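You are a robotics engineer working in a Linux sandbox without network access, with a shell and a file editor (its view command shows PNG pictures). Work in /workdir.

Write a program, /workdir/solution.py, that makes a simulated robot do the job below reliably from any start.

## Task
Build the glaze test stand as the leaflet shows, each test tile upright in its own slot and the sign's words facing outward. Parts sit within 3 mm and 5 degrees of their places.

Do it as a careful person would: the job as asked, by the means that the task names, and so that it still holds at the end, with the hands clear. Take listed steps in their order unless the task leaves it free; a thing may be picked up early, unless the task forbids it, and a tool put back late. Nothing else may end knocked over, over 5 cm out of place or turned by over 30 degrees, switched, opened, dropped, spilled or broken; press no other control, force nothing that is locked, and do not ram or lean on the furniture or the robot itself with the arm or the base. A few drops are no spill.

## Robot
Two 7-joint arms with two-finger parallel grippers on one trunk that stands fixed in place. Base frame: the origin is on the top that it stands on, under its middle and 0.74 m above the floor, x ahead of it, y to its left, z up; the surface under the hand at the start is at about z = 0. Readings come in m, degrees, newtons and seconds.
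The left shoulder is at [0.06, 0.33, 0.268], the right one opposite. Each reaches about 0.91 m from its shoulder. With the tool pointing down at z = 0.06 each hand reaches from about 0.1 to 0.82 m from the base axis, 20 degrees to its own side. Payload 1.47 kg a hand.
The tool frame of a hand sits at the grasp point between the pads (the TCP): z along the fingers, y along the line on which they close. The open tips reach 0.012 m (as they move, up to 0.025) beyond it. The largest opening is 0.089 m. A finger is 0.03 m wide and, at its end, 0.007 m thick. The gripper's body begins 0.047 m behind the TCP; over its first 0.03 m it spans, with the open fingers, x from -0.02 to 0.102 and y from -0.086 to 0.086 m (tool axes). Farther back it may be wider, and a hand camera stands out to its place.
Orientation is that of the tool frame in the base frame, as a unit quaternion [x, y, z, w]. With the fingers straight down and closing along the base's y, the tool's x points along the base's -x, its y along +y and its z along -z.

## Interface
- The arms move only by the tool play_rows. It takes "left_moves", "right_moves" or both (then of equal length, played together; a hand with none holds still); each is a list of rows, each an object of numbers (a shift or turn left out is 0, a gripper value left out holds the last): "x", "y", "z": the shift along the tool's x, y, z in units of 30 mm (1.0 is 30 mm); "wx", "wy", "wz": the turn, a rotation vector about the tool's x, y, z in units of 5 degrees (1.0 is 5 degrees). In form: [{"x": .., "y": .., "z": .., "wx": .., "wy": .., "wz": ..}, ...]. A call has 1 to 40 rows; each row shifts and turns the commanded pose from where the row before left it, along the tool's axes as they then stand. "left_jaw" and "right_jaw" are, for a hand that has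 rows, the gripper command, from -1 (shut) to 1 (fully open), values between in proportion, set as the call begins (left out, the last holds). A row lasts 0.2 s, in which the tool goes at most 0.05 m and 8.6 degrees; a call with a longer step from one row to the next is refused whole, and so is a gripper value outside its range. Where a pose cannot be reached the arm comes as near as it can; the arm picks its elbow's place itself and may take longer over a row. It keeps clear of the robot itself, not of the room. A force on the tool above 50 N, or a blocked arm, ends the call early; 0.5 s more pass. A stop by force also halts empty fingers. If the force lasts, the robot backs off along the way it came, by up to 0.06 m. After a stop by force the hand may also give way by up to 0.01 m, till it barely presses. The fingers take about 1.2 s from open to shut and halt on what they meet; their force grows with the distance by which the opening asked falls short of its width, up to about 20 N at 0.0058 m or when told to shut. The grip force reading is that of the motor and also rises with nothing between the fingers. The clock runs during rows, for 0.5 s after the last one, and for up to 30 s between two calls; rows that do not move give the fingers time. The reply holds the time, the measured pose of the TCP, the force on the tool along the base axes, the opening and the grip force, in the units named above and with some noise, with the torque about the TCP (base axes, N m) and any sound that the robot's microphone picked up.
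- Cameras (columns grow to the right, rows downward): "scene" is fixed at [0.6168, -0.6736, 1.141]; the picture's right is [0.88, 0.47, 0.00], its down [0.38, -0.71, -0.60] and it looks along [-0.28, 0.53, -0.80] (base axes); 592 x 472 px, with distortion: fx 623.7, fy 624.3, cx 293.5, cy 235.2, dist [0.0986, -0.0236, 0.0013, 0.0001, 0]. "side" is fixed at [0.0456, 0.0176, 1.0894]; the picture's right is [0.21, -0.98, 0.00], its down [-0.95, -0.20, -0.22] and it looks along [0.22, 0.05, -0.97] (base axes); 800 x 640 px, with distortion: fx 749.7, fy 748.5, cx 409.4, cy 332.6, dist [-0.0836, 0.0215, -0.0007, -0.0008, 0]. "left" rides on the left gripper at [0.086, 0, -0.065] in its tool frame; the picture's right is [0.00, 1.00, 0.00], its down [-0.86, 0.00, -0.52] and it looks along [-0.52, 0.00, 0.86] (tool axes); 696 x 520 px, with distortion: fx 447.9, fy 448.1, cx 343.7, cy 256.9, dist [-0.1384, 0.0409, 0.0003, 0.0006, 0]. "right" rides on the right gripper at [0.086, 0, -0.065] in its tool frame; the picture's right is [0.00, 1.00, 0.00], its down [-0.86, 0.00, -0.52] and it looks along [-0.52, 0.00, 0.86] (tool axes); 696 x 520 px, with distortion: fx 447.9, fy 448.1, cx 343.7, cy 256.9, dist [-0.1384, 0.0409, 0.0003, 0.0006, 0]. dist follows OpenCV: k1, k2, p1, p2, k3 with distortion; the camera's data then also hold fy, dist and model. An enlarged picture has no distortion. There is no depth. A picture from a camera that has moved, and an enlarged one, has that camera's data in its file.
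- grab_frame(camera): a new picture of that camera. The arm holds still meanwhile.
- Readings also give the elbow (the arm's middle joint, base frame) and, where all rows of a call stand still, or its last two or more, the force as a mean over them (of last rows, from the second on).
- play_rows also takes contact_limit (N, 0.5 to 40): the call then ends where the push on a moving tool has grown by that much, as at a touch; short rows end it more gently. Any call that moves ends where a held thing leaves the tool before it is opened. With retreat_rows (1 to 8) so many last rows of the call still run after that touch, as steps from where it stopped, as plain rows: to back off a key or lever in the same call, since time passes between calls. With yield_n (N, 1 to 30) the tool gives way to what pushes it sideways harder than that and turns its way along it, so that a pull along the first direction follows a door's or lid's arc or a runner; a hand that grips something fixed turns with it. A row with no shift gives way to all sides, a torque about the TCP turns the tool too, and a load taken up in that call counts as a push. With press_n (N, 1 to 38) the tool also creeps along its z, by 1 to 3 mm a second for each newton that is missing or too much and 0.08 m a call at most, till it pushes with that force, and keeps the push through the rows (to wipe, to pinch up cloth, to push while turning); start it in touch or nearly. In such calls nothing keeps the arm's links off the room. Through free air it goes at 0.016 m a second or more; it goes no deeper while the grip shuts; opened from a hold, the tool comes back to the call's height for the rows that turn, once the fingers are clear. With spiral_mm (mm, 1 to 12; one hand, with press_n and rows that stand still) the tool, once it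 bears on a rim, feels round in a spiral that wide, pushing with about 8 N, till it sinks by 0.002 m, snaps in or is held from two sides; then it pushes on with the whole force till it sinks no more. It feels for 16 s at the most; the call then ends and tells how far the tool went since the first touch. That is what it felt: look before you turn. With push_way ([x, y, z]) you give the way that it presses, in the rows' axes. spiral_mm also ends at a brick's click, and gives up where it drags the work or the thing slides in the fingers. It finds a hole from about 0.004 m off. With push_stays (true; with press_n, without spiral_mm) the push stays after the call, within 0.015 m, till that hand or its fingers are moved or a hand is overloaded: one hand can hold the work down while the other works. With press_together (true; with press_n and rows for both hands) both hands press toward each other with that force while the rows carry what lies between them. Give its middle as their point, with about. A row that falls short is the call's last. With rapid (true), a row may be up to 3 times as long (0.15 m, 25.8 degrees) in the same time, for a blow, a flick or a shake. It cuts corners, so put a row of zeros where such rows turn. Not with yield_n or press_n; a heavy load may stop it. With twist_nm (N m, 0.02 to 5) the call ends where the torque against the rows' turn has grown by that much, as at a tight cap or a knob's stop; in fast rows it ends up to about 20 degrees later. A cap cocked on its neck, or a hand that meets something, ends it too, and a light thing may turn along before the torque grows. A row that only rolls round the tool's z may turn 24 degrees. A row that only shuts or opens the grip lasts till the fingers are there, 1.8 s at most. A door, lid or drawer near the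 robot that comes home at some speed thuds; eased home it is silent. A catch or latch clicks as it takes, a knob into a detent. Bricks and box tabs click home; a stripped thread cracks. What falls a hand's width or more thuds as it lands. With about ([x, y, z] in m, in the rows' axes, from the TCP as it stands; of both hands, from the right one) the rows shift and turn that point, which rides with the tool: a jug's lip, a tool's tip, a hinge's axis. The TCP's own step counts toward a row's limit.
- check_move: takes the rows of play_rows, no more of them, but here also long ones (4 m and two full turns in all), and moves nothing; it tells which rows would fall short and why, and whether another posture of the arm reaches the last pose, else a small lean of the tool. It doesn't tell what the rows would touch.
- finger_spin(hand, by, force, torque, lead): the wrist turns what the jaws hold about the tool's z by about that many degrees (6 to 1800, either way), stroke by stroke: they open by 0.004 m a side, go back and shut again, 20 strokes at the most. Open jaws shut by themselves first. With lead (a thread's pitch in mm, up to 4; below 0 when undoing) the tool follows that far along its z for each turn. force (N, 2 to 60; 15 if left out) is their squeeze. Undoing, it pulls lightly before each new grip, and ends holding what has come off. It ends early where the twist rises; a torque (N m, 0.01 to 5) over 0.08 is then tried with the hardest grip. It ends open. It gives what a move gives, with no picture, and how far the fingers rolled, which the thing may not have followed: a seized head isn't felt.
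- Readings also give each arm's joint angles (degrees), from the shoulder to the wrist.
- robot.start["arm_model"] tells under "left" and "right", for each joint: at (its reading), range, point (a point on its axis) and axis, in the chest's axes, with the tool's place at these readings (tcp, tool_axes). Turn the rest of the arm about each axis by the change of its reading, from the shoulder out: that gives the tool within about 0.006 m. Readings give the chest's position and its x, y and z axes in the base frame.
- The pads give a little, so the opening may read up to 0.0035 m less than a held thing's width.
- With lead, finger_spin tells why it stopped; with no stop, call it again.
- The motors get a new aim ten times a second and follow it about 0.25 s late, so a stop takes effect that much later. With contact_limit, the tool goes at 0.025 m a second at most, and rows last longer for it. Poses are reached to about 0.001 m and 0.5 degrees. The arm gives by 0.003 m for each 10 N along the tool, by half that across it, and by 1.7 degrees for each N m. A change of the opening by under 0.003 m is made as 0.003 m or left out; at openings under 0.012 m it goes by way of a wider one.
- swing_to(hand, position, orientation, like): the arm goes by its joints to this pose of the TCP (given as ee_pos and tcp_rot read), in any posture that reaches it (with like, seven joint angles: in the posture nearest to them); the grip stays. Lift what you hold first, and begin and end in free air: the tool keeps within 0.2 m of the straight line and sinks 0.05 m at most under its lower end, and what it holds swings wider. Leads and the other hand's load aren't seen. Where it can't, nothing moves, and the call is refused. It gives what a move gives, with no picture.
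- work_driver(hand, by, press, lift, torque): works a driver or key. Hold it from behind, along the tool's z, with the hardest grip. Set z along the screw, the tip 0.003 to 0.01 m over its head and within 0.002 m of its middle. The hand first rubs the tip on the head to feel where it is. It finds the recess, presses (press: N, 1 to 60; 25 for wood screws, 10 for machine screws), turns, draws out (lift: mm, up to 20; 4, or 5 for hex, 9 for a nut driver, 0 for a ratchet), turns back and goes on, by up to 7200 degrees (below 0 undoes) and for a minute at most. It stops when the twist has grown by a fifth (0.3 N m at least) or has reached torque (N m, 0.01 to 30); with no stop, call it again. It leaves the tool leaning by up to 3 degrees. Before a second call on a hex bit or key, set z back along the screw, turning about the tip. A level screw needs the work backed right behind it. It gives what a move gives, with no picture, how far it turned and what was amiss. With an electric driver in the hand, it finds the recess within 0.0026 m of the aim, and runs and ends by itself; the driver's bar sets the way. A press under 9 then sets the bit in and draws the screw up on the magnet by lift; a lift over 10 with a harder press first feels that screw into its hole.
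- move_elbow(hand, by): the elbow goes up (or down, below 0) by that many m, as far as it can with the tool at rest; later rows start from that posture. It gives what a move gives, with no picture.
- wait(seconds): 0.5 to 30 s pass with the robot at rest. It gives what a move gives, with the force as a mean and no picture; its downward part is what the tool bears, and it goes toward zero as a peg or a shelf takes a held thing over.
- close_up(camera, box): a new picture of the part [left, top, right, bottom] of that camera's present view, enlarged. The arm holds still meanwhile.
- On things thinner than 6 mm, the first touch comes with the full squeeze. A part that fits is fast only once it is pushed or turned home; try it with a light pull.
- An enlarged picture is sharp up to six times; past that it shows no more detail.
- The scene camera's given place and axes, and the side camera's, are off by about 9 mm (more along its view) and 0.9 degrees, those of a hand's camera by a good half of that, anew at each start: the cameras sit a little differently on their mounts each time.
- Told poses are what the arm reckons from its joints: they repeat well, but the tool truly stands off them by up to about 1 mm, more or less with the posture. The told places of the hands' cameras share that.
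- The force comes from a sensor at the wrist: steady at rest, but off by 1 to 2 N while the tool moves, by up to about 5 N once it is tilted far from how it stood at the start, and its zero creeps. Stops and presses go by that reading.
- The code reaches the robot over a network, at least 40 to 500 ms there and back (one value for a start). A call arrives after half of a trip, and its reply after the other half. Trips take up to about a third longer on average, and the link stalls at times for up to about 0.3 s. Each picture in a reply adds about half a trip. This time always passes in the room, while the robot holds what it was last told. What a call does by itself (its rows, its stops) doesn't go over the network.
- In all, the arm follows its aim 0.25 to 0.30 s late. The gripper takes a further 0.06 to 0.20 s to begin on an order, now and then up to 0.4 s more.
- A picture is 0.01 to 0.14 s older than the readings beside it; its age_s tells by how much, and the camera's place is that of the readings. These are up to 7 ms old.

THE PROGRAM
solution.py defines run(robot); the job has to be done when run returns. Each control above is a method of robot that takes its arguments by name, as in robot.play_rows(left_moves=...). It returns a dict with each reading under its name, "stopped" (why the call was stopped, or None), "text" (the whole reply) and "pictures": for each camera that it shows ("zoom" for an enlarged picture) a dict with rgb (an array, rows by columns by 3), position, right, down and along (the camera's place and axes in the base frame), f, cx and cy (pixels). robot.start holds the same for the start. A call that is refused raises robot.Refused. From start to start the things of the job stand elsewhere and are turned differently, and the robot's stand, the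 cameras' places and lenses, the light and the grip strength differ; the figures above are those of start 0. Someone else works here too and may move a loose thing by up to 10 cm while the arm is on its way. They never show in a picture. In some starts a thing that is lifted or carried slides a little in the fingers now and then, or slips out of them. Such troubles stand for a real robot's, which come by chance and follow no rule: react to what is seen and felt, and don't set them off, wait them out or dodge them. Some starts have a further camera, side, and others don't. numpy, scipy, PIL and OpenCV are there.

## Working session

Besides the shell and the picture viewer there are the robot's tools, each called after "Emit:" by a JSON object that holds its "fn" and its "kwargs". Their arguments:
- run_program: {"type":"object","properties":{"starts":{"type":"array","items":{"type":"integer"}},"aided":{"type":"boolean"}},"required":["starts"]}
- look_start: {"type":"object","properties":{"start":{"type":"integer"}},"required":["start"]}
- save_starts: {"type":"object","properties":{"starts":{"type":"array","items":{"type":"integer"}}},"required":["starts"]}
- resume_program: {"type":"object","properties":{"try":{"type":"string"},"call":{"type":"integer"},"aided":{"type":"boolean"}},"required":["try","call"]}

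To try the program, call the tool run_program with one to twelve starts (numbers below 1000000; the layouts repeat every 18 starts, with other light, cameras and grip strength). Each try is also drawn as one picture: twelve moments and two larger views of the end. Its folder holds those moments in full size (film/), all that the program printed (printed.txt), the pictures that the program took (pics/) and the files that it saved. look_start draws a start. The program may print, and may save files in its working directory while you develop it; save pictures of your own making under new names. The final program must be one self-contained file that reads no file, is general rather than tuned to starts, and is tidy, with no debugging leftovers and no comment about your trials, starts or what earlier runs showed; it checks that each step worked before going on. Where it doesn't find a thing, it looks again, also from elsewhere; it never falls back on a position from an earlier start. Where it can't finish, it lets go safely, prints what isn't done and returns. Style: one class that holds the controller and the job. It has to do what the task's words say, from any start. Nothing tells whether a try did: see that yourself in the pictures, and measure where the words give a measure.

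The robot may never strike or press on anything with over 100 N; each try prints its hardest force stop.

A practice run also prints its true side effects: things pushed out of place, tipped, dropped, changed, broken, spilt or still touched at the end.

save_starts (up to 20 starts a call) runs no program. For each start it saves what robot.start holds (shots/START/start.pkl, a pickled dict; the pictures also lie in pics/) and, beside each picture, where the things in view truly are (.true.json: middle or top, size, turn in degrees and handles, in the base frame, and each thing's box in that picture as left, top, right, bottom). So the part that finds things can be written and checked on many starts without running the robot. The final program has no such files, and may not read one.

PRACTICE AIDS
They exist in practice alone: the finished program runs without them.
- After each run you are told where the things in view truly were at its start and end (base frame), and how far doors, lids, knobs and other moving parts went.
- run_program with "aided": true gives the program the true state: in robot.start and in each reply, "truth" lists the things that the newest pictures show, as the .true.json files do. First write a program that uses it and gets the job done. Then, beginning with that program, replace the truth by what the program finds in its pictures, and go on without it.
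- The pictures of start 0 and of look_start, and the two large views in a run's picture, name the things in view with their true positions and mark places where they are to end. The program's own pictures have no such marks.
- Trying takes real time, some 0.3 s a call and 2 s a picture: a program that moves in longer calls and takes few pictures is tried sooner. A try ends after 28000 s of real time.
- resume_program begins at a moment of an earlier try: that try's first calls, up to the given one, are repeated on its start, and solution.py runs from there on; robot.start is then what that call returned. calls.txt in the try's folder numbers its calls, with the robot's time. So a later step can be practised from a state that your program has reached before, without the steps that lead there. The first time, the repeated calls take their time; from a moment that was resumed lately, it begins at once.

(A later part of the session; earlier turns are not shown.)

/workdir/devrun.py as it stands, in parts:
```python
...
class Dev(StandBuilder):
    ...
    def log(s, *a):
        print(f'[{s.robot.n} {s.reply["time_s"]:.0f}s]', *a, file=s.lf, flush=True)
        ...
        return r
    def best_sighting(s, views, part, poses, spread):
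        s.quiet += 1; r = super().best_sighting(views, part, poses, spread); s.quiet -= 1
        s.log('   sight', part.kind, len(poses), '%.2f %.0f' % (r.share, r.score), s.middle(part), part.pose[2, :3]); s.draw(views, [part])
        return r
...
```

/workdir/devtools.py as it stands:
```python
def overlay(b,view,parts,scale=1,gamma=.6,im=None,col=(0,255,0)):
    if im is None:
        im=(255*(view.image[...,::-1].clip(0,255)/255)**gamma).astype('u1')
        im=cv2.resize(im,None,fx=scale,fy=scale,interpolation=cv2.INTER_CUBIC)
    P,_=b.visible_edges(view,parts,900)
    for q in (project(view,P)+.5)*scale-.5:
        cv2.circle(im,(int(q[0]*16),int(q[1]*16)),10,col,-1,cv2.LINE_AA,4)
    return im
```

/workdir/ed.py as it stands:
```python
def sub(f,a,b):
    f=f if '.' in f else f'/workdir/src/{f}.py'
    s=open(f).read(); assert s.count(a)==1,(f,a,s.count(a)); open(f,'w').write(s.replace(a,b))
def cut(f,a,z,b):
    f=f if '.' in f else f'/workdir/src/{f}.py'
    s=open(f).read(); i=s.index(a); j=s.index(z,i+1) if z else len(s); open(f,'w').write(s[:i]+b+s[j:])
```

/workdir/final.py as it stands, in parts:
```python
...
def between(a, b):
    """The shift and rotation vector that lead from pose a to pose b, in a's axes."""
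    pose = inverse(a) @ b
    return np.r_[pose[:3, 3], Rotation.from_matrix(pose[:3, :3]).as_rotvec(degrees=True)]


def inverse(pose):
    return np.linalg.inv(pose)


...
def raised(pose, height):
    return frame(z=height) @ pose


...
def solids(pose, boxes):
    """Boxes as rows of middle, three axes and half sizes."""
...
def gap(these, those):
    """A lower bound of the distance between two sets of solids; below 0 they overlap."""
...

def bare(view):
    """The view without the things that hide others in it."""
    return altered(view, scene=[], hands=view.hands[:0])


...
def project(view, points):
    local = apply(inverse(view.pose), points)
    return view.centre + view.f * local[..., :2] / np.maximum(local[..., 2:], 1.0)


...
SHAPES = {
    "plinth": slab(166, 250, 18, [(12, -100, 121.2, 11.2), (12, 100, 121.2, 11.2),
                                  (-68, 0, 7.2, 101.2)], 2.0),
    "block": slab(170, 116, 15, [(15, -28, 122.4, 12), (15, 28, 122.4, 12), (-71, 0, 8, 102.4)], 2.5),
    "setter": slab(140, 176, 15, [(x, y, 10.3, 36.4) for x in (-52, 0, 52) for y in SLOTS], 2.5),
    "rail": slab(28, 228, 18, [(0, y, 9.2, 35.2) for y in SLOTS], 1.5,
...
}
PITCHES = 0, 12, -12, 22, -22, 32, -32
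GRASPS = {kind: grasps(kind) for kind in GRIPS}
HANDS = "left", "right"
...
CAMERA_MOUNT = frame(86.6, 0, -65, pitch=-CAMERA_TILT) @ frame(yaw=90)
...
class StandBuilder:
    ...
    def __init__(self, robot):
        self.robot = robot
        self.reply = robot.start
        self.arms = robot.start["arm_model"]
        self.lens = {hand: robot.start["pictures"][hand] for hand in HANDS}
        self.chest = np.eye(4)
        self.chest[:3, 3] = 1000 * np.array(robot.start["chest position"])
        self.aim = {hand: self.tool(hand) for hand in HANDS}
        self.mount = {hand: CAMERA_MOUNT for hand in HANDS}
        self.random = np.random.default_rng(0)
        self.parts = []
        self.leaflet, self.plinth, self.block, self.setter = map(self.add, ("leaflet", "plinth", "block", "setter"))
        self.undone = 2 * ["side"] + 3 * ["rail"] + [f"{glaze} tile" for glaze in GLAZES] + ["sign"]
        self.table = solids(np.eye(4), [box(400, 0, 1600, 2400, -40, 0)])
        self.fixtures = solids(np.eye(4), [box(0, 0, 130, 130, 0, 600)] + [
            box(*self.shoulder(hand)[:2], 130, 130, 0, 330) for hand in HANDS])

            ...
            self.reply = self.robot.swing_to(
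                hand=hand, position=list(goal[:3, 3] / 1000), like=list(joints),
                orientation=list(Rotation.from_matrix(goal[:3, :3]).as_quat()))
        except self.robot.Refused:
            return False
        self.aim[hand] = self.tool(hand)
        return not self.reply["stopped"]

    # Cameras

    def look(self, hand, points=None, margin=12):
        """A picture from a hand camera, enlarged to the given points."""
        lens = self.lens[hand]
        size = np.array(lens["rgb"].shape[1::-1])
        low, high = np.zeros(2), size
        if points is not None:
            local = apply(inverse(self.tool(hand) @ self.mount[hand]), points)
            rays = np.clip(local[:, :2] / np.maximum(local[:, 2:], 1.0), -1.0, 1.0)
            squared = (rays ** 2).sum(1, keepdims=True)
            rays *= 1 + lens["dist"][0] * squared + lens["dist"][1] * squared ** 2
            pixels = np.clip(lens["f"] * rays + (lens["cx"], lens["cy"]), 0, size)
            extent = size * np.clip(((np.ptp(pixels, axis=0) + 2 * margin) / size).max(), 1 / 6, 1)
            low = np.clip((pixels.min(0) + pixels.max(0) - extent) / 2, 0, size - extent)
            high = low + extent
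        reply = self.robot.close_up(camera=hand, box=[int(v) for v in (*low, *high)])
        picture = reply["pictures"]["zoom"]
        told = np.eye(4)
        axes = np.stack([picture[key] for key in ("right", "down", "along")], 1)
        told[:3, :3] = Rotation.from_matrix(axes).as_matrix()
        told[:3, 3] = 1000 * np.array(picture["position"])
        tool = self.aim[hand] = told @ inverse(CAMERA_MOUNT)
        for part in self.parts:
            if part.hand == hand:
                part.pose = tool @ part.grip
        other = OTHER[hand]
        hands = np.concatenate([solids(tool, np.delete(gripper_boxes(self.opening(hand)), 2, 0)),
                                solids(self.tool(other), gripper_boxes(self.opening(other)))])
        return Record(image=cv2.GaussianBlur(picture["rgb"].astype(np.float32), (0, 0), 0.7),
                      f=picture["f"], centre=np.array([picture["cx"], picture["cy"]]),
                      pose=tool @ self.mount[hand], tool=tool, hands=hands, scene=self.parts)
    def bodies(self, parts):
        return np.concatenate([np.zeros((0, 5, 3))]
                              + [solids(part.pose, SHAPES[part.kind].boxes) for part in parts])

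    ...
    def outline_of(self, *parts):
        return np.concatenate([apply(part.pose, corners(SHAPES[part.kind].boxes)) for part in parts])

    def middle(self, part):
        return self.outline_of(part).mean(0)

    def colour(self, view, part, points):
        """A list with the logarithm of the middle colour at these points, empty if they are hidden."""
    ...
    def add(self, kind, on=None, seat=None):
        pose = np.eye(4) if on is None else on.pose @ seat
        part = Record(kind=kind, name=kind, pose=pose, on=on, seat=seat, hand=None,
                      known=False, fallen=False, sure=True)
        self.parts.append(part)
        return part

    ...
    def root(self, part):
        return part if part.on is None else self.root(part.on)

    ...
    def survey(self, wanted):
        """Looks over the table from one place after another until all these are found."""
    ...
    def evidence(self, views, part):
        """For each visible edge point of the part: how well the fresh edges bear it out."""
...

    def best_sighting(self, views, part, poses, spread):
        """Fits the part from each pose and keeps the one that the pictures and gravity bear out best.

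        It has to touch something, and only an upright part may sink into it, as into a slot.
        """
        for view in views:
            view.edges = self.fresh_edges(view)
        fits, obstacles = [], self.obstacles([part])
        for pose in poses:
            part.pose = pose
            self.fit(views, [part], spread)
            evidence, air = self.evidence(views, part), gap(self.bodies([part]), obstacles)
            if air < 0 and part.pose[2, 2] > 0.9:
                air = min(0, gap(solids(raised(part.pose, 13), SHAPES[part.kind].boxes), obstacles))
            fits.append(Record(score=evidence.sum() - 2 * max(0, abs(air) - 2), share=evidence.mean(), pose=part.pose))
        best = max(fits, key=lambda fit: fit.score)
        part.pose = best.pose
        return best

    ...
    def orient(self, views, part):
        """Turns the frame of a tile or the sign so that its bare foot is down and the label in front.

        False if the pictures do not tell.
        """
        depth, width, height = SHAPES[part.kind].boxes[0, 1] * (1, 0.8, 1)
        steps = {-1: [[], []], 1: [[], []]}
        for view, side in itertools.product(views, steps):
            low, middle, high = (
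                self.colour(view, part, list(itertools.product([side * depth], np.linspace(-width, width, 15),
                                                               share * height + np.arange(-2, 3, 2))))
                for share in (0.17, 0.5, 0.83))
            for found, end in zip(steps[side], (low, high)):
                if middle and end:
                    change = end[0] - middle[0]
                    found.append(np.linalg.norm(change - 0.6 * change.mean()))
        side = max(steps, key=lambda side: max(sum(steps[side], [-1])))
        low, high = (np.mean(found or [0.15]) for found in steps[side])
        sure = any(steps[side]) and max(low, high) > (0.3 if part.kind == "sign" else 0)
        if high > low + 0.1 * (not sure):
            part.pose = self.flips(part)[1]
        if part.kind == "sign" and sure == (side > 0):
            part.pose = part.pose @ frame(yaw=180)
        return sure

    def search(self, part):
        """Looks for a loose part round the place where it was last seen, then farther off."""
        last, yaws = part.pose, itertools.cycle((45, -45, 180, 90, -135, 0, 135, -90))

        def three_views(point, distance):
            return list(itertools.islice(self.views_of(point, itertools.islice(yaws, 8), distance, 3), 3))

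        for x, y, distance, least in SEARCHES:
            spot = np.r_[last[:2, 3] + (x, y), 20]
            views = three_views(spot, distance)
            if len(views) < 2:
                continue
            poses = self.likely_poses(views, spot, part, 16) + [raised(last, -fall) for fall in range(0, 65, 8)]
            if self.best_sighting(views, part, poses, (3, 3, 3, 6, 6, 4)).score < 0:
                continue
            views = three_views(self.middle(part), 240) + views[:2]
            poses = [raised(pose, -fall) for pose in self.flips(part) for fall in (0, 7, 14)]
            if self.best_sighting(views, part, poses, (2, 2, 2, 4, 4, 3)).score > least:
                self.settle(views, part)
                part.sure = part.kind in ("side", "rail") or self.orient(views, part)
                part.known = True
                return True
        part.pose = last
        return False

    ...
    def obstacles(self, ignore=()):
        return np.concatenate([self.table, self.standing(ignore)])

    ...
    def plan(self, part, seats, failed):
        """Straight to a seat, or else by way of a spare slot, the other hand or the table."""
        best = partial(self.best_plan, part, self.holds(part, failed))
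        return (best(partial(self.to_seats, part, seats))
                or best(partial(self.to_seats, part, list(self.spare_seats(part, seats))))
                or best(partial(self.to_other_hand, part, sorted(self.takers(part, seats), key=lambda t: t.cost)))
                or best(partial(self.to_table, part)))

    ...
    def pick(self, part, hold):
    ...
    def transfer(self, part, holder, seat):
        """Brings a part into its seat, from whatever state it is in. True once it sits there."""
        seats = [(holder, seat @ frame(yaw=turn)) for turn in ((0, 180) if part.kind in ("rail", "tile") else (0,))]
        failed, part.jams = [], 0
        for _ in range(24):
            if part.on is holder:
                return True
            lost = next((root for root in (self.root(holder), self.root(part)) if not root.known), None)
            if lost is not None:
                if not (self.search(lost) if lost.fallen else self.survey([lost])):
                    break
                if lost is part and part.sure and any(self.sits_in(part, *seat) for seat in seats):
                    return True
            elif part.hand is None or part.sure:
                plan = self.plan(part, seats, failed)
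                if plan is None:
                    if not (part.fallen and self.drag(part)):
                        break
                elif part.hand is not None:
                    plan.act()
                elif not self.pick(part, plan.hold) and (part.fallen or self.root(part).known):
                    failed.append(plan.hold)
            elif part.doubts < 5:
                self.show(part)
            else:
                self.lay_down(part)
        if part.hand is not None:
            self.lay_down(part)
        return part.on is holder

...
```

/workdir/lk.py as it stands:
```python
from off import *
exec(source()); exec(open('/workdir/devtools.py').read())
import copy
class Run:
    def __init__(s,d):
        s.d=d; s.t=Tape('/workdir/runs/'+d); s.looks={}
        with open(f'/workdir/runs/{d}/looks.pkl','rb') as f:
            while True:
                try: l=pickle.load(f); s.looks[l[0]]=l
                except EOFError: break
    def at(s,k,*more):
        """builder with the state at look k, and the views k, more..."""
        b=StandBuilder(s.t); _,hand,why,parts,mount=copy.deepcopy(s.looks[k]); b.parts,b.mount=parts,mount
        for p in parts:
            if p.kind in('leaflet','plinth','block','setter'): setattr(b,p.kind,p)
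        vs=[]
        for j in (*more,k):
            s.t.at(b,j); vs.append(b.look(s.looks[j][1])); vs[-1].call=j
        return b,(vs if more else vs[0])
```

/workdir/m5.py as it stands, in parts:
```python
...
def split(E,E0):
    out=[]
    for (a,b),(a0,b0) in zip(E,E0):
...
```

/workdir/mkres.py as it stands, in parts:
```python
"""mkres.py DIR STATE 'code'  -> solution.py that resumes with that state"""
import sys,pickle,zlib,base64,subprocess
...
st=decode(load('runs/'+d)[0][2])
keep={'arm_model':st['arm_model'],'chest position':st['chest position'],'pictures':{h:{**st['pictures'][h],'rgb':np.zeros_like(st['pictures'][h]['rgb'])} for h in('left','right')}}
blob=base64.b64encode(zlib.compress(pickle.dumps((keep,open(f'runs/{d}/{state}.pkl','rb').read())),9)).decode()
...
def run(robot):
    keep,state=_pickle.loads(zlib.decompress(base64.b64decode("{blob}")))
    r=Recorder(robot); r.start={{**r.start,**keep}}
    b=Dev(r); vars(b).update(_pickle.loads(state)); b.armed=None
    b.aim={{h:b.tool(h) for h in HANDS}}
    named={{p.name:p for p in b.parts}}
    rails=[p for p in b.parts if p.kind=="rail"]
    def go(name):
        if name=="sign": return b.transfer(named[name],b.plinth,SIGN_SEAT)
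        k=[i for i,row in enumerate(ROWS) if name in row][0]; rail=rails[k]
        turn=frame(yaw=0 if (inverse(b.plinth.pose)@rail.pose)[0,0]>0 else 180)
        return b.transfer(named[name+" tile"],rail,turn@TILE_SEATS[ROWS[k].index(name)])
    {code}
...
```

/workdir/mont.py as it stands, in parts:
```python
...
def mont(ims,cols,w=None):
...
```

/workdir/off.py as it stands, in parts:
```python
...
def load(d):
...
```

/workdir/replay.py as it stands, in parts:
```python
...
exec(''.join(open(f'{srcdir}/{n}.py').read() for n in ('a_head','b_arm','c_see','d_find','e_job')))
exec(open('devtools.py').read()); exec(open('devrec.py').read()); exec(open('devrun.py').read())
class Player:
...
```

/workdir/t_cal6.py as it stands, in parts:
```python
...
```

```bash
cd /workdir && cat t_search2.py; ./L 023_start211 69 130 150 | grep -v "jaw\|fit " | head -30;  ./L 023_start202 100 175 150 | grep -v "jaw" | head -30
```

```text
from lk import *
import re
ims=[]
for d in sys.argv[2:]:
    R=Run(d); T=open(f'runs/{d}/log.txt').read()
    for m in re.finditer(r'\[(\d+) \d+s\] SEARCH (.*?) (True|False) \[(.*?)\] up \[(.*?)\] read (\w+)',T):
        k=int(m[1]); st=max(int(f[-7:-4]) for f in glob.glob(f'runs/{d}/search*.pkl') if int(f[-7:-4])<k)
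        ks=[j for j,l in R.looks.items() if st<j<=k]
        if len(ks)!=6 or (d,m[2]) in globals().setdefault('done',set()): continue
        done.add((d,m[2]))
        b,vs=R.at(ks[-1],*ks[:-1]); S=pickle.load(open(f'runs/{d}/search{st:03d}.pkl','rb'))
        i=[i for i,p in enumerate(S['parts']) if p.name==m[2] and not p.known][0]; part=b.parts[i]; part.pose=S['parts'][i].pose
        it=iter([vs[:3],vs[3:]]); b.views_of=lambda *a,**k: iter(next(it,[]))
        r=b.search(part); old=np.array(m[4].split(),float); up=np.array(m[5].split(),float)
        dd=np.linalg.norm(b.middle(part)-old); du=np.linalg.norm(part.pose[2,:3]-up)
        print(d,k,m[2],r,'same' if dd<2 and du<.1 else f'DIFF {old} {up} -> {b.middle(part)} {part.pose[2,:3]}',m[6],part.sure,flush=True)
        if not(dd<2 and du<.1):
            for v in vs[3:5]:
                c=project(v,b.middle(part)).astype(int).clip(110,(586,410)); im=overlay(b,v,[part],1)[c[1]-110:c[1]+110,c[0]-110:c[0]+110].copy(); cv2.putText(im,f'{d[-3:]} {k}',(4,14),0,.45,(0,0,255),1); ims.append(im)
pickle.dump(ims,open(f'/tmp/ims_{sys.argv[1]}.pkl','wb'))
[69 180s] RESULT side loose
[76 204s] sight side 25 0.41 129 [335.52 164.48 23.75] [-0.02 -1. -0.07]
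[82 241s] sight side 3 0.43 207 [335.63 165.39 20.93] [-0. -1. -0.08]
[82 241s] SEARCH side True [335.63 165.39 20.93] up [-0. -1. -0.08] read True 25s
[82 241s] PLAN side ('hand_over', '', 'left', 80, array([ 20. , -11.52, 41. ]), 4, 3.0, 2.7) 2.1s
[83 247s] STOP right [ 2.08 -0.28 -3.33 -0.16 0.03 0.02] [0.0, 0.6, -0.1] None [ 11. 39.4 65.8 96.1 -34.7 70.2 -95.5]
[90 264s] STOP left stopped in row [-0.51 0.06 -6.22 0.22 -0.15 0.27] [0.0, 0.0, 0.3] 4 
[91 266s] PLAN side ('hand_over', '', 'left', 80, array([ 20. , -11.52, 41. ]), 4, 3.0, 2.3) 1.8s
[98 284s] HELD side ('hand_over', '', 'left', 80, array([ 20. , -12.15, 40.8 ]), 5, 3.0, 3.0) 0.8s
[101 293s] grip side 4 0.84 [ 0.32 -0.2 -0.91 1.57 -0.5 -0.11]
[112 323s] HANDED side True 10 [12. 0. 62.82]
[112 323s] HELD side ('place', 'plinth', 'right', 10, array([13.67, -0. , 65.77]), 43, 3.0, 3.0) 0.0s
[114 330s] grip side 4 0.70 [ 3.39 0.14 3.52 0.11 -0.69 0.14]
[114 330s] measure True [ 0.01 -12.36 51.6 0.22 -0.7 0.07]
[116 334s] grip side 4 0.78 [ 0.13 -0.11 0.66 -0.01 0.33 0.07]
[116 334s] measure True [-0.15 0.35 14.84 0.05 0.32 0.09]
[117 338s] STOP right stopped in row [ 1.38 -1.01 -13.43 0.05 0.3 0.23] [-0.2, 0.5, 0.6] 8 
[119 341s] RESULT side jam
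[119 341s] HELD side ('place', 'plinth', 'right', 10, array([10.54, 0.03, 61.52]), 1, 3.0, 3.0) 0.0s
[120 343s] ELBOW right 50 7 [-103.6 -22.1 159.2 110.5 10.9 49.9 49.8]
[123 346s] grip side 4 0.75 [-0.21 0.04 -0.43 0. 0. -0.04]
[123 346s] measure True [ -1.33 -12.44 48.38 0.04 0.01 -0.06]
[125 350s] grip side 4 0.78 [ 0.02 0.03 -0.24 -0.01 -0.12 -0.05]
[125 350s] measure True [-0.37 0.5 13.48 0.07 -0.09 0.3 ]
[126 353s] STOP right [ 1.38 -0.34 -3.35 0.2 0.11 0.24] [0.1, 0.4, -0.1] 4 [-93.4 -25.9 148.2 111.8 19. 47.8 44.4]
[126 353s] RESULT side held
[130 365s] grip side 66 0.81 [-0.32 -0. -0.75 -0. -0.03 0. ]
[100 237s] fit rail 1 0.87 121 [ 0.39 -0.23 0. 0. 0. 0.03]
[103 244s] HELD rail ('place', 'plinth', 'left', 28, array([-0. , -0.32, 27.9 ]), 0, 3.0, 3.0) 0.0s
[104 245s] LOST [397. 533.2 186. ] time_s: 245.3 left_ee_pos: [0.397, 0.5332, 0.186] left_tcp_rot: [0.928, 0.374, 0.0, -0.004] left_force: [0.1, -0.2,
[104 245s] STOP left stopped in row [ 0.2 1.48 1.72 0.43 0.17 -0.31] [0.1, -0.2, 0.2] None 
[104 245s] RESULT rail loose
[110 258s] sight rail 25 0.64 205 [414.18 517.76 9.19] [-0.01 -0. 1. ]
[116 292s] sight rail 12 0.65 390 [414.05 517.94 9.42] [-0. -0. 1.]
[116 292s] fit rail 1 0.86 609 [-0. -0.03 -0. -0. -0. 0.01]
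[116 292s] SEARCH rail True [414.03 517.92 9. ] up [-0. -0. 1.] read True 23s
[116 292s] PLAN rail ('place', 'plinth', 'left', 28, array([ 0. , 0. , 27.72]), 0, 3.0, 3.0) 0.0s
[118 302s] fit rail 1 0.93 116 [-0.4 -0.19 -0. 0. 0. -0.07]
[120 305s] fit rail 1 0.79 120 [-0.15 0.49 0. -0. -0. 0.08]
[123 311s] HELD rail ('place', 'plinth', 'left', 28, array([ 0. , 0.16, 27.8 ]), 0, 3.0, 3.0) 0.0s
[125 315s] INJECT rail [456.33 397.62 160. ]
[127 317s] RESULT rail loose
[133 335s] sight rail 25 0.62 205 [462.75 361.3 9.55] [-0.05 0. 1. ]
[139 373s] sight rail 12 0.60 371 [462.66 361.29 9.25] [-0.01 -0. 1. ]
[139 373s] fit rail 1 0.81 616 [ 0.03 -0.01 0. 0. 0. -0.02]
[139 373s] SEARCH rail True [462.66 361.25 9. ] up [-0. -0. 1.] read True 32s
[139 373s] PLAN rail None 3.3s
[142 393s] STOP left stopped in row [ 0.72 -0.78 -17.37 -0.09 0.21 -0.03] [-0.3, 0.3, 0.5] 2 
[144 401s] DRAG rail True [462.66 361.25 9. ] [522.66 361.25 9. ] time_s: 401.0 left_ee_pos: [0.5212, 0.36, 0.1319] left_tcp_rot: [-0.383, 0.924, -0.0
[150 419s] sight rail 25 0.60 194 [508.74 362.07 9.25] [-0. -0. 1.]
[156 461s] sight rail 12 0.61 378 [508.56 362.2 8.9 ] [-0.01 0. 1. ]
[156 461s] fit rail 1 0.89 617 [ 0.06 0.02 0. -0. 0. 0.02]
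[156 461s] SEARCH rail True [508.53 362.25 9. ] up [-0. 0. 1.] read True 27s
[156 461s] PLAN rail ('place', 'plinth', 'left', 28, array([ 0. , 0. , 27.72]), 0, 2.3, 2.29) 0.5s
[158 472s] fit rail 1 0.94 116 [ 0.7 -0.19 0. 0. -0. -0.05]
[160 475s] fit rail 1 0.85 121 [-0.02 -0.13 0. -0. 0. 0.06]
[163 482s] HELD rail ('place', 'plinth', 'left', 28, array([-0. , -0.04, 27.6 ]), 0, 3.0, 3.0) 0.0s
```

```bash
cd /workdir && python3 - <<'E'
from ed import *
sub('a_head','PITCHES = 0, 12, -12,','PITCHES = 0, 6, -6, 12, -12,')
sub('a_head','''def bare(view):''','''def camera_pose(picture):
    pose = np.eye(4)
    axes = np.stack([picture[key] for key in ("right", "down", "along")], 1)
    pose[:3, :3] = Rotation.from_matrix(axes).as_matrix()
    pose[:3, 3] = 1000 * np.array(picture["position"])
    return pose


def bare(view):''')
sub('c_see','''        told = np.eye(4)
        axes = np.stack([picture[key] for key in ("right", "down", "along")], 1)
        told[:3, :3] = Rotation.from_matrix(axes).as_matrix()
        told[:3, 3] = 1000 * np.array(picture["position"])
        tool = self.aim[hand] = told @ inverse(CAMERA_MOUNT)
''','''        tool = self.aim[hand] = camera_pose(picture) @ inverse(self.told[hand])
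''')
sub('c_see','''    # Cameras

''','''    # Cameras

    def told_mount(self, hand):
        """Where on the hand the robot reckons its camera to be."""
        told = inverse(self.tool(hand)) @ camera_pose(self.lens[hand])
        return told if np.abs(between(CAMERA_MOUNT, told)).max() > 1.5 else CAMERA_MOUNT

''')
sub('b_arm','''        self.mount = {hand: CAMERA_MOUNT for hand in HANDS}
''','''        self.told = {hand: self.told_mount(hand) for hand in HANDS}
        self.mount = dict(self.told)
''')
sub('e_job','''                if not (self.search(lost) if lost.fallen else self.survey([lost])):
                    break
''','''                before = self.middle(lost)
                if not (self.search(lost) if lost.fallen else self.survey([lost])):
                    break
                if np.linalg.norm(self.middle(lost) - before) > 8:
                    failed.clear()
''')
sub('e_job','''                elif not self.pick(part, plan.hold) and (part.fallen or self.root(part).known):
''','''                elif not self.pick(part, plan.hold):
''')
sub('d_find','''            fits.append(Record(score=evidence.sum() - 2 * max(0, abs(air) - 2), share=evidence.mean(), pose=part.pose))
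''','''            score = evidence.sum() - 2 * max(0, air - 2) - 2 * min(0, air + 2) ** 2
            fits.append(Record(score=score, share=evidence.mean(), pose=part.pose))
''')
sub('d_find','for fall in (0, 7, 14)]','for fall in (-6, 0, 7, 14)]')
sub('mkres.py',"'rgb':np.zeros_like(st['pictures'][h]['rgb'])}","'rgb':np.zeros_like(st['pictures'][h]['rgb'])}")
sub('mkres.py','b=Dev(r); vars(b)','b=Dev(r); b.told={{h:CAMERA_MOUNT for h in HANDS}}; vars(b)')
E
python3 t_cal6.py 023_start211 18 30 33 | cut -c1-150 | tail -6
export OMP_NUM_THREADS=1 OPENBLAS_NUM_THREADS=1
(python3 t_search2.py a 023_start207 023_start199 023_start200 023_start201 023_start202 023_start203 023_start204 023_start205 023_start209 023_start213 023_start215 020_start108 > /tmp/sa.txt 2>&1 &)
(python3 t_search2.py b 020_start110 020_start111 020_start112 020_start114 020_start116 020_start118 020_start119 020_start124 020_start125 > /tmp/sb.txt 2>&1 &)
sleep 560; cat /tmp/sa.txt /tmp/sb.txt | cut -c1-170
```

```text
18 right ['survey', 'prepare'] told tool vs reading [-0.42  0.68 -0.2  -0.21  0.07  0.02] f 447.9 448.1 [-0.14  0.04  0.    0.    0.  ]
   6dof namespace(share=np.float64(0.9075729458449215), count=129) [ 4.76 -0.76 -2.63  0.05 -0.8   0.01] in cam [ 4.76 -0.76 -2.63  0.05 -0.8   0.01] 
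30 right ['level_camera', 'level_camera'] told tool vs reading [-0.63  0.9  -0.18 -0.21  0.15 -0.05] f 447.9 448.1 [-0.14  0.04  0.    0.    0.  ]
   6dof namespace(share=np.float64(0.8476873089717539), count=120) [ 3.49 -1.81 -0.49 -0.2  -0.54  0.03] in cam [ 3.49 -1.81 -0.49 -0.2  -0.54  0.03] 
33 right ['level_camera', 'level_camera'] told tool vs reading [ 0.04 -0.16  0.23 -0.09 -0.    0.03] f 447.9 448.1 [-0.14  0.04  0.    0.    0.  ]
   6dof namespace(share=np.float64(0.8339570159593752), count=120) [-4.92  0.24 -0.2   0.09  0.81  0.05] in cam [-4.92  0.24 -0.2   0.09  0.81  0.05] 
023_start207 69 side True same True True
023_start207 175 rail True DIFF [194.52 -38.82   3.8 ] [-0.95  0.03 -0.32] -> [194.44 -34.4    9.  ] [-0.  0. -1.] True True
023_start199 146 rail True same True True
023_start199 214 black tile True same True True
023_start199 391 sign True same True True
023_start200 323 yellow tile True same True True
023_start201 121 rail True same True True
023_start201 441 sign True same True True
023_start202 116 rail True same True True
023_start202 327 blue tile True same True True
023_start202 530 sign True same False False
023_start203 105 rail True same True True
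023_start203 375 sign True same False False
023_start204 332 sign True same False False
023_start205 67 side True same True True
023_start205 169 purple tile True same True True
023_start209 88 side True same True True
023_start209 367 sign True same True True
023_start213 361 sign True same True True
023_start215 129 rail True same True True
023_start215 194 purple tile True same True True
020_start110 61 side True same True True
020_start110 249 black tile True same True True
020_start110 516 sign True same True True
020_start111 64 side True same True True
020_start111 169 rail True same True True
020_start111 332 green tile True same True True
020_start111 485 sign True same True True
020_start112 65 side True same True True
020_start112 305 rail True same True True
020_start112 438 green tile True same True True
020_start114 60 side True same True True
020_start114 167 rail True same True True
020_start114 279 black tile True same True True
020_start114 411 yellow tile True DIFF [292.77  62.74  82.2 ] [ 0. -0. -1.] -> [293.    62.77  66.95] [ 0.  0. -1.] True True
020_start114 636 sign True DIFF [295.3  305.36  37.03] [-0.  0. -1.] -> [295.5  305.73  23.81] [0. 0. 1.] False False
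020_start116 319 orange tile True same True True
020_start116 375 yellow tile True DIFF [ 213.79 -257.27   48.38] [ 0. -0. -1.] -> [ 213.93 -257.14   33.26] [0. 0. 1.] True True
020_start118 62 side True same True True
020_start118 169 rail True same True True
020_start118 292 white tile True same True True
020_start118 351 blue tile True DIFF [ 268.52 -300.99   32.09] [-0.39 -0.92 -0.01] -> [ 251.   -322.09   31.47] [ 0. -0. -1.] True True
020_start119 65 side True same True True
020_start119 285 white tile True same True True
```

```bash
cd /workdir && sleep 200; tail -n +22 /tmp/sa.txt | cut -c1-170; tail -n +24 /tmp/sb.txt | cut -c1-170; pgrep -f t_search2 | wc -l
```

```text
023_start215 329 blue tile True DIFF [ 261.76 -345.15   32.  ] [0. 1. 0.] -> [ 261.77 -345.14   32.  ] [-0. -1.  0.] True True
023_start215 392 red tile True same True True
023_start215 459 orange tile True same True True
023_start215 533 sign True same True True
020_start108 79 side True same True True
020_start108 220 rail True same True True
020_start108 360 green tile True DIFF [421.18 -92.39   4.  ] [-1.  0.  0.] -> [421.24 -92.42   4.  ] [ 1.  0. -0.] True True
020_start108 383 white tile True DIFF [ 496.67 -252.69   17.  ] [-0.  1.  0.] -> [ 496.75 -252.78   17.  ] [ 0. -1.  0.] True True
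020_start108 453 blue tile False DIFF [186.6  -66.78   4.  ] [-1. -0. -0.] -> [349.75 -88.81 209.61] [-0. -0.  1.] True True
020_start119 406 yellow tile True same True True
020_start119 474 sign True DIFF [251.88  20.06  43.09] [ 0.01 -0.1  -0.99] -> [252.16  18.62  29.96] [-0.   -0.11  0.99] True True
020_start124 66 side True same True True
020_start124 185 rail True same True True
020_start124 300 black tile False DIFF [ 247.67 -360.75   33.46] [ 0.   -0.83  0.56] -> [ 257.25 -347.72  134.08] [0. 0. 1.] True True
020_start124 510 yellow tile True same True True
020_start125 65 side True same True True
020_start125 222 purple tile True DIFF [ 434.84 -344.31    4.  ] [-1. -0. -0.] -> [ 434.85 -344.31    4.  ] [ 1.  0. -0.] True True
020_start125 298 black tile True same True True
020_start125 404 blue tile True same True True
020_start125 538 red tile True same True True
020_start125 640 sign True DIFF [234.18 199.51  32.4 ] [-0.1   0.01 -1.  ] -> [235.9  198.58  23.52] [ 0.07 -0.    1.  ] True False
0
```

```bash
cd /workdir && cat > t_s3.py <<'E'
from lk import *
import re
ims=[]
for a in sys.argv[1:]:
    d,k=a.split(':'); d=d.replace('_','_start'); k=int(k)
    R=Run(d); T=open(f'runs/{d}/log.txt').read()
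    m=re.search(r'\[(%d) \d+s\] SEARCH (.*?) (True|False) \[(.*?)\] up \[(.*?)\] read (\w+)'%k,T)
    print(*[l for l in T.split('\n') if 'sight' in l and k-20<int(l[1:].split()[0])<=k],sep='\n')
    st=max(int(f[-7:-4]) for f in glob.glob(f'runs/{d}/search*.pkl') if int(f[-7:-4])<k)
    ks=[j for j,l in R.looks.items() if st<j<=k]
    b,vs=R.at(ks[-1],*ks[:-1]); S=pickle.load(open(f'runs/{d}/search{st:03d}.pkl','rb'))
    i=[i for i,p in enumerate(S['parts']) if p.name==m[2] and not p.known][0]; part=b.parts[i]; rec=part.pose; part.pose=S['parts'][i].pose
    it=iter([vs[:3],vs[3:]]); b.views_of=lambda *a,**k: iter(next(it,[]))
    o=b.best_sighting
    def bs(*a):
        r=o(*a); print('   sight %.2f %.0f'%(r.share,r.score),b.middle(part),part.pose[2,:3],'air %.1f'%gap(b.bodies([part]),b.obstacles([part]))); return r
    b.best_sighting=bs
    print(a,b.search(part),'recorded first stage air',gap(solids(rec,SHAPES[part.kind].boxes),b.obstacles([part])))
    old=np.array(m[4].split(),float)
    for v in vs[3:6]:
        c=project(v,old).astype(int).clip(150,(546,370)); ims.append(overlay(b,v,[part],1)[c[1]-150:c[1]+150,c[0]-150:c[0]+150].copy())
cv2.imwrite('v/a.png',mont(ims,3))
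E
python3 t_s3.py 020_118:351 020_108:453 020_124:300
```

```text
[345 933s]    sight tile 22 0.44 36 [ 268.63 -300.94   32.32] [-0.39 -0.92 -0.01]
[351 964s]    sight tile 2 0.45 87 [ 268.52 -300.99   32.09] [-0.39 -0.92 -0.01]
   sight 0.22 18 [ 249.54 -321.13   50.03] [-0.07  0.   -1.  ] air 6.8
   sight 0.31 40 [ 251.61 -321.58   31.47] [0.02 0.02 1.  ] air -11.4
020_118:351 True recorded first stage air -10.41228407121818
[447 1337s]    sight tile 22 0.25 27 [185.11 -66.24   0.17] [-0.99  0.   -0.16]
[453 1367s]    sight tile 2 0.21 67 [186.37 -66.77   3.19] [-1.   -0.   -0.02]
   sight 0.46 16 [390.99  34.39  75.62] [ 0.38 -0.92 -0.08] air 6.6
   sight -0.14 -6 [390.99  34.39  81.62] [0.38 0.92 0.08] air 4.4
020_108:453 False recorded first stage air -8.20170035099093
[294 841s]    sight tile 22 0.48 33 [ 247.43 -360.82   33.8 ] [ 0.01 -0.83  0.56]
[300 873s]    sight tile 2 0.50 71 [ 247.67 -360.75   33.46] [ 0.   -0.83  0.56]
   sight 0.24 -2 [ 280.27 -190.54   30.45] [ 0.42  0.91 -0.  ] air -4.8
   sight 0.29 9 [ 318.33 -181.07   63.19] [ 0.06 -0.03  1.  ] air -4.8
   sight 0.24 6 [ 316.66 -180.13   69.63] [ 0.08 -0.02  1.  ] air -3.2
020_124:300 False recorded first stage air -10.723484034964866
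```

View /workdir/v/a.png

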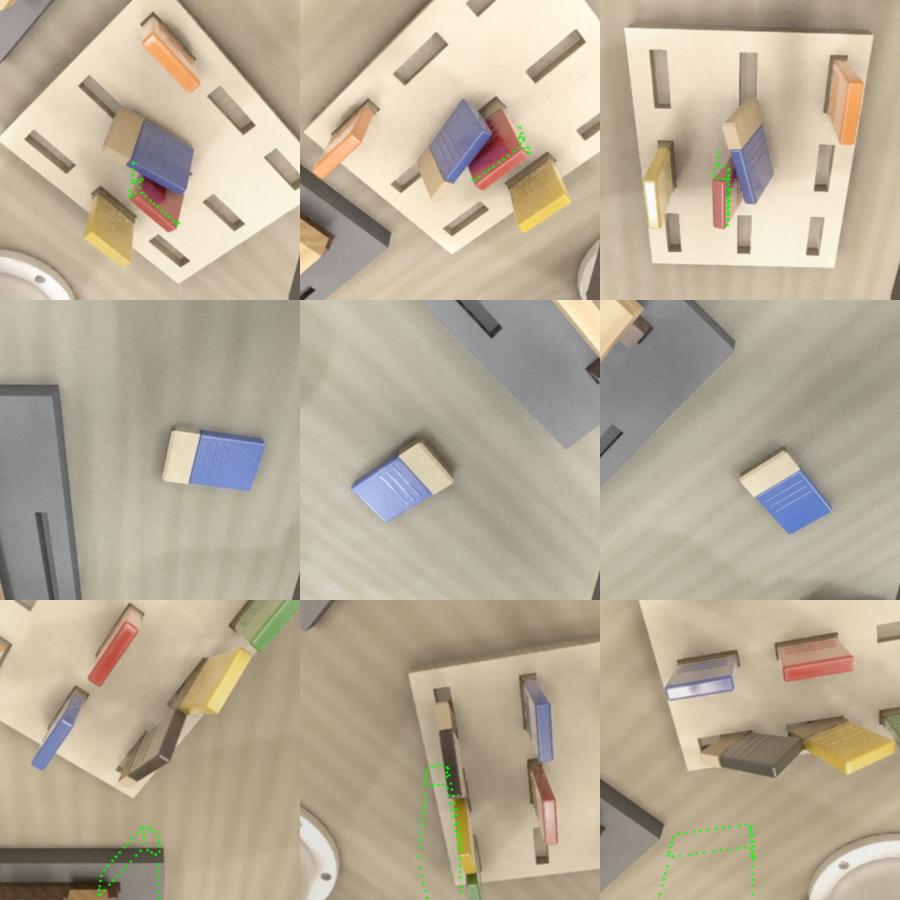

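```bash
cd /workdir && python3 - <<'E'
from ed import *
sub('d_find','''            score = evidence.sum() - 2 * max(0, air - 2) - 2 * min(0, air + 2) ** 2
''','''            sunk = max(0, -2 - self.outline_of(part)[:, 2].min())
            score = evidence.sum() - 2 * max(0, abs(air) - 2) - firmness * sunk ** 2
''')
sub('d_find','def best_sighting(self, views, part, poses, spread):','def best_sighting(self, views, part, poses, spread, firmness):')
sub('d_find','''        It has to touch something, and only an upright part may sink into it, as into a slot.
''','''        It has to touch something, and only an upright part may sink into it, as into a slot.
        firmness is how much it counts against a pose that it sinks into the table.
''')
sub('d_find','(3, 3, 3, 6, 6, 4)).score','(3, 3, 3, 6, 6, 4), 0).score')
sub('d_find','(2, 2, 2, 4, 4, 3)).score','(2, 2, 2, 4, 4, 3), 2).score')
sub('d_find','''        sure = any(steps[side]) and max(low, high) > (0.3 if part.kind == "sign" else 0)
''','''        sure = max(low, high) > 0.3 or part.kind == "tile" and all(steps[side])
''')
sub('devrun.py','''    def best_sighting(s, views, part, poses, spread):
        s.quiet += 1; r = super().best_sighting(views, part, poses, spread)''','''    def best_sighting(s, views, part, poses, *a):
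        s.quiet += 1; r = super().best_sighting(views, part, poses, *a)''')
E
export OMP_NUM_THREADS=1 OPENBLAS_NUM_THREADS=1
python3 t_s3.py 020_118:351 020_108:453 020_124:300 2>&1 | grep -v '^\[' & python3 t_search2.py c 023_start207 020_start114 | cut -c1-150; wait; grep -h "SHOWN.*tile" runs/02[03]_*/log.txt | wc -l
```

```text
   sight 0.44 36 [ 268.92 -301.15   32.63] [-0.38 -0.92  0.  ] air -9.9
   sight 0.45 87 [ 268.51 -301.01   32.06] [-0.39 -0.92 -0.01] air -10.5
020_118:351 True recorded first stage air -10.41228407121818
   sight 0.46 16 [390.99  34.39  75.62] [ 0.38 -0.92 -0.08] air 6.6
   sight -0.14 -6 [390.99  34.39  81.62] [0.38 0.92 0.08] air 4.4
020_108:453 False recorded first stage air -8.20170035099093
   sight 0.47 31 [ 247.42 -360.77   33.8 ] [-0.01  0.83  0.56] air -10.7
   sight 0.50 72 [ 247.71 -360.7    33.35] [-0.    0.83  0.56] air -11.2
020_124:300 True recorded first stage air -10.723484034964866
023_start207 69 side True same True True
023_start207 175 rail True DIFF [194.52 -38.82   3.8 ] [-0.95  0.03 -0.32] -> [194.44 -34.4    9.  ] [ 0.  0. -1.] True True
020_start114 60 side True same True True
020_start114 167 rail True same True True
020_start114 279 black tile True same True True
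020_start114 411 yellow tile True DIFF [292.77  62.74  82.2 ] [ 0. -0. -1.] -> [293.    62.77  66.95] [ 0.  0. -1.] True True
020_start114 636 sign True DIFF [295.3  305.36  37.03] [-0.  0. -1.] -> [295.5  305.73  23.81] [0. 0. 1.] False False
8
```

```bash
cd /workdir && cat > t_or.py <<'E'
from lk import *
import re
def bands(b,views,part):
    depth,width,height=SHAPES[part.kind].boxes[0,1]*(1,.8,1); steps={-1:[[],[]],1:[[],[]]}
    for view,side in itertools.product(views,steps):
        low,mid,high=(b.colour(view,part,list(itertools.product([side*depth],np.linspace(-width,width,15),s*height+np.arange(-2,3,2)))) for s in(.17,.5,.83))
        for f,e in zip(steps[side],(low,high)):
            if mid and e: c=e[0]-mid[0]; f.append(round(float(np.linalg.norm(c-.6*c.mean())),2))
    return steps
for d in sys.argv[1:]:
    d=d[5:]; R=Run(d); T=open(f'runs/{d}/log.txt').read()
    for m in re.finditer(r'\[(\d+) \d+s\] SEARCH (\w+ tile) True \[(.*?)\] up \[(.*?)\] read (\w+)',T):
        k=int(m[1]); ks=sorted(j for j in R.looks if j<=k)[-6:]; nx=[j for j in R.looks if j>k]
        if not nx or (d,m[2]) in globals().setdefault('done',set()): continue
        done.add((d,m[2]))
        b,vs=R.at(ks[-1],*ks[:-1]); p=[p for p in b.parts if p.name==m[2]][0]; p.pose=[q for q in R.looks[min(nx)][3] if q.name==m[2]][0].pose
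        if d[-3:]=='114' and 'yel' in m[2]: p.pose=raised(p.pose,-15)
        print(d[-3:],m[2][:4],'z%.0f'%b.middle(p)[2],p.pose[2,2].round(1),*[f'{s[0]}/{s[1]}' for s in bands(b,vs[3:]+vs[:2],p).values() if any(s)])
E
python3 t_or.py runs/020_* runs/023_* | sed 's/, /,/g; s/0\././g'
```

```text
108 gree z4 .0 [.53,.39,.61]/[.08,.09,.03]
108 whit z17 .0 [.29,.29,.08]/[.03,.14,.17] [.24]/[.04]
108 blue z4 -.0 [.34,.41,.38,.28,.27]/[.05,.14,.13,.01,.04]
110 blac z14 -.4 [.8,.71,.49]/[.08,.07,.04,.02,.02]
111 gree z43 1.0 [.22,.21]/[.07,.16] [.29,.07,.38]/[.02,.18,.04]
112 gree z43 1.0 [.05,.22]/[.04,.12] [.22,.28,.15]/[.09,.04,.09]
114 blac z19 .0 [.3,.52,.67,.68,.75]/[.19,.1,.09,.03,.08]
114 yell z67 -1.0 [.09,.04,.2]/[] [.34]/[]
116 oran z15 -.4 [.74,.13,.81,.71,.12]/[.08,.07,.17,.05,.15]
116 yell z48 -1.0 [.07]/[.06] [.19,.15,.18,.32]/[.09,.12,.06,.07]
118 whit z4 -.0 [.28,.36,.31,.2,.23]/[.01,.06,.0,.0,.0]
118 blue z32 -.0 [.69,.61,.57,.28,.76]/[.09,.05,.1,.16,.04]
119 whit z19 -.0 [.28,.4,.3,.27,.29]/[.04,.06,.01,.01,.0]
119 yell z32 .0 [.21,.43]/[.07,.09] [.42,.2,.28]/[.1,.08,.05]
123 red  z19 .0 [.31,.54,.81,.69,.69]/[.52,.04,.08,.04,.11]
123 oran z11 .3 [.25,.27,.31,.24,.24]/[.02,.08,.02,.03,.02]
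123 yell z43 1.0 [.37,.15,.3]/[.01,.2,.2] [.13,.39]/[.17,.05]
124 blac z33 .6 [.19,.49,.19]/[.11,.04,.01] [.08,.28]/[.29,.1]
124 yell z52 -.9 [.27]/[.14] [.7,.51,.33,.5]/[.04,.16,.02,.02]
125 purp z4 -.0 [.62,.48,.49,.68,.65]/[.02,.1,.12,.03,.03]
125 blac z4 .0 [.52,.4,.57,.7,.74]/[.12,.03,.12,.11,.04]
125 blue z49 -1.0 [.53,.35,.41]/[.29,.37,.11] [.53,.39]/[.27,.02]
125 red  z17 .0 [.64,.22]/[.15,.11] [.64,.36,.6]/[.07,.26,.01]
199 blac z139 1.0 [.43,.2]/[.05,.09] [.11,.32,.47]/[.08,.14,.07]
200 yell z33 1.0 [.61,.44,.51,.43]/[.11,.06,.14,.1] [.09]/[.07]
202 blue z97 -1.0 [.13,.03,.07]/[] [.36]/[]
205 purp z14 .4 [.63,.63,.58,.54,.59]/[.02,.02,.03,.03,.03]
211 pink z4 -.0 [.23,.26,.24,.26,.3]/[.01,.07,.02,.01,.01]
211 blac z47 1.0 [.31,.17,.11]/[.24,.19,.2] [.1,.22]/[.09,.19]
211 oran z41 -.7 [.97,.29,.44,.65,.39]/[.06,.35,.23,.09,.21]
215 purp z36 1.0 [.33,.29,.43]/[.19,.22,.16] [.15,.33]/[.21,.03]
215 blue z32 .0 [.26,.45]/[.34,.09] [.97,.15]/[.72,.26]
215 red  z4 -.0 [.4,.64,.77,.18,.69]/[.19,.15,.07,.25,.08]
215 oran z28 1.0 [.54,.28]/[.27,.16] [.36,.53,.27]/[.07,.19,.06]
```

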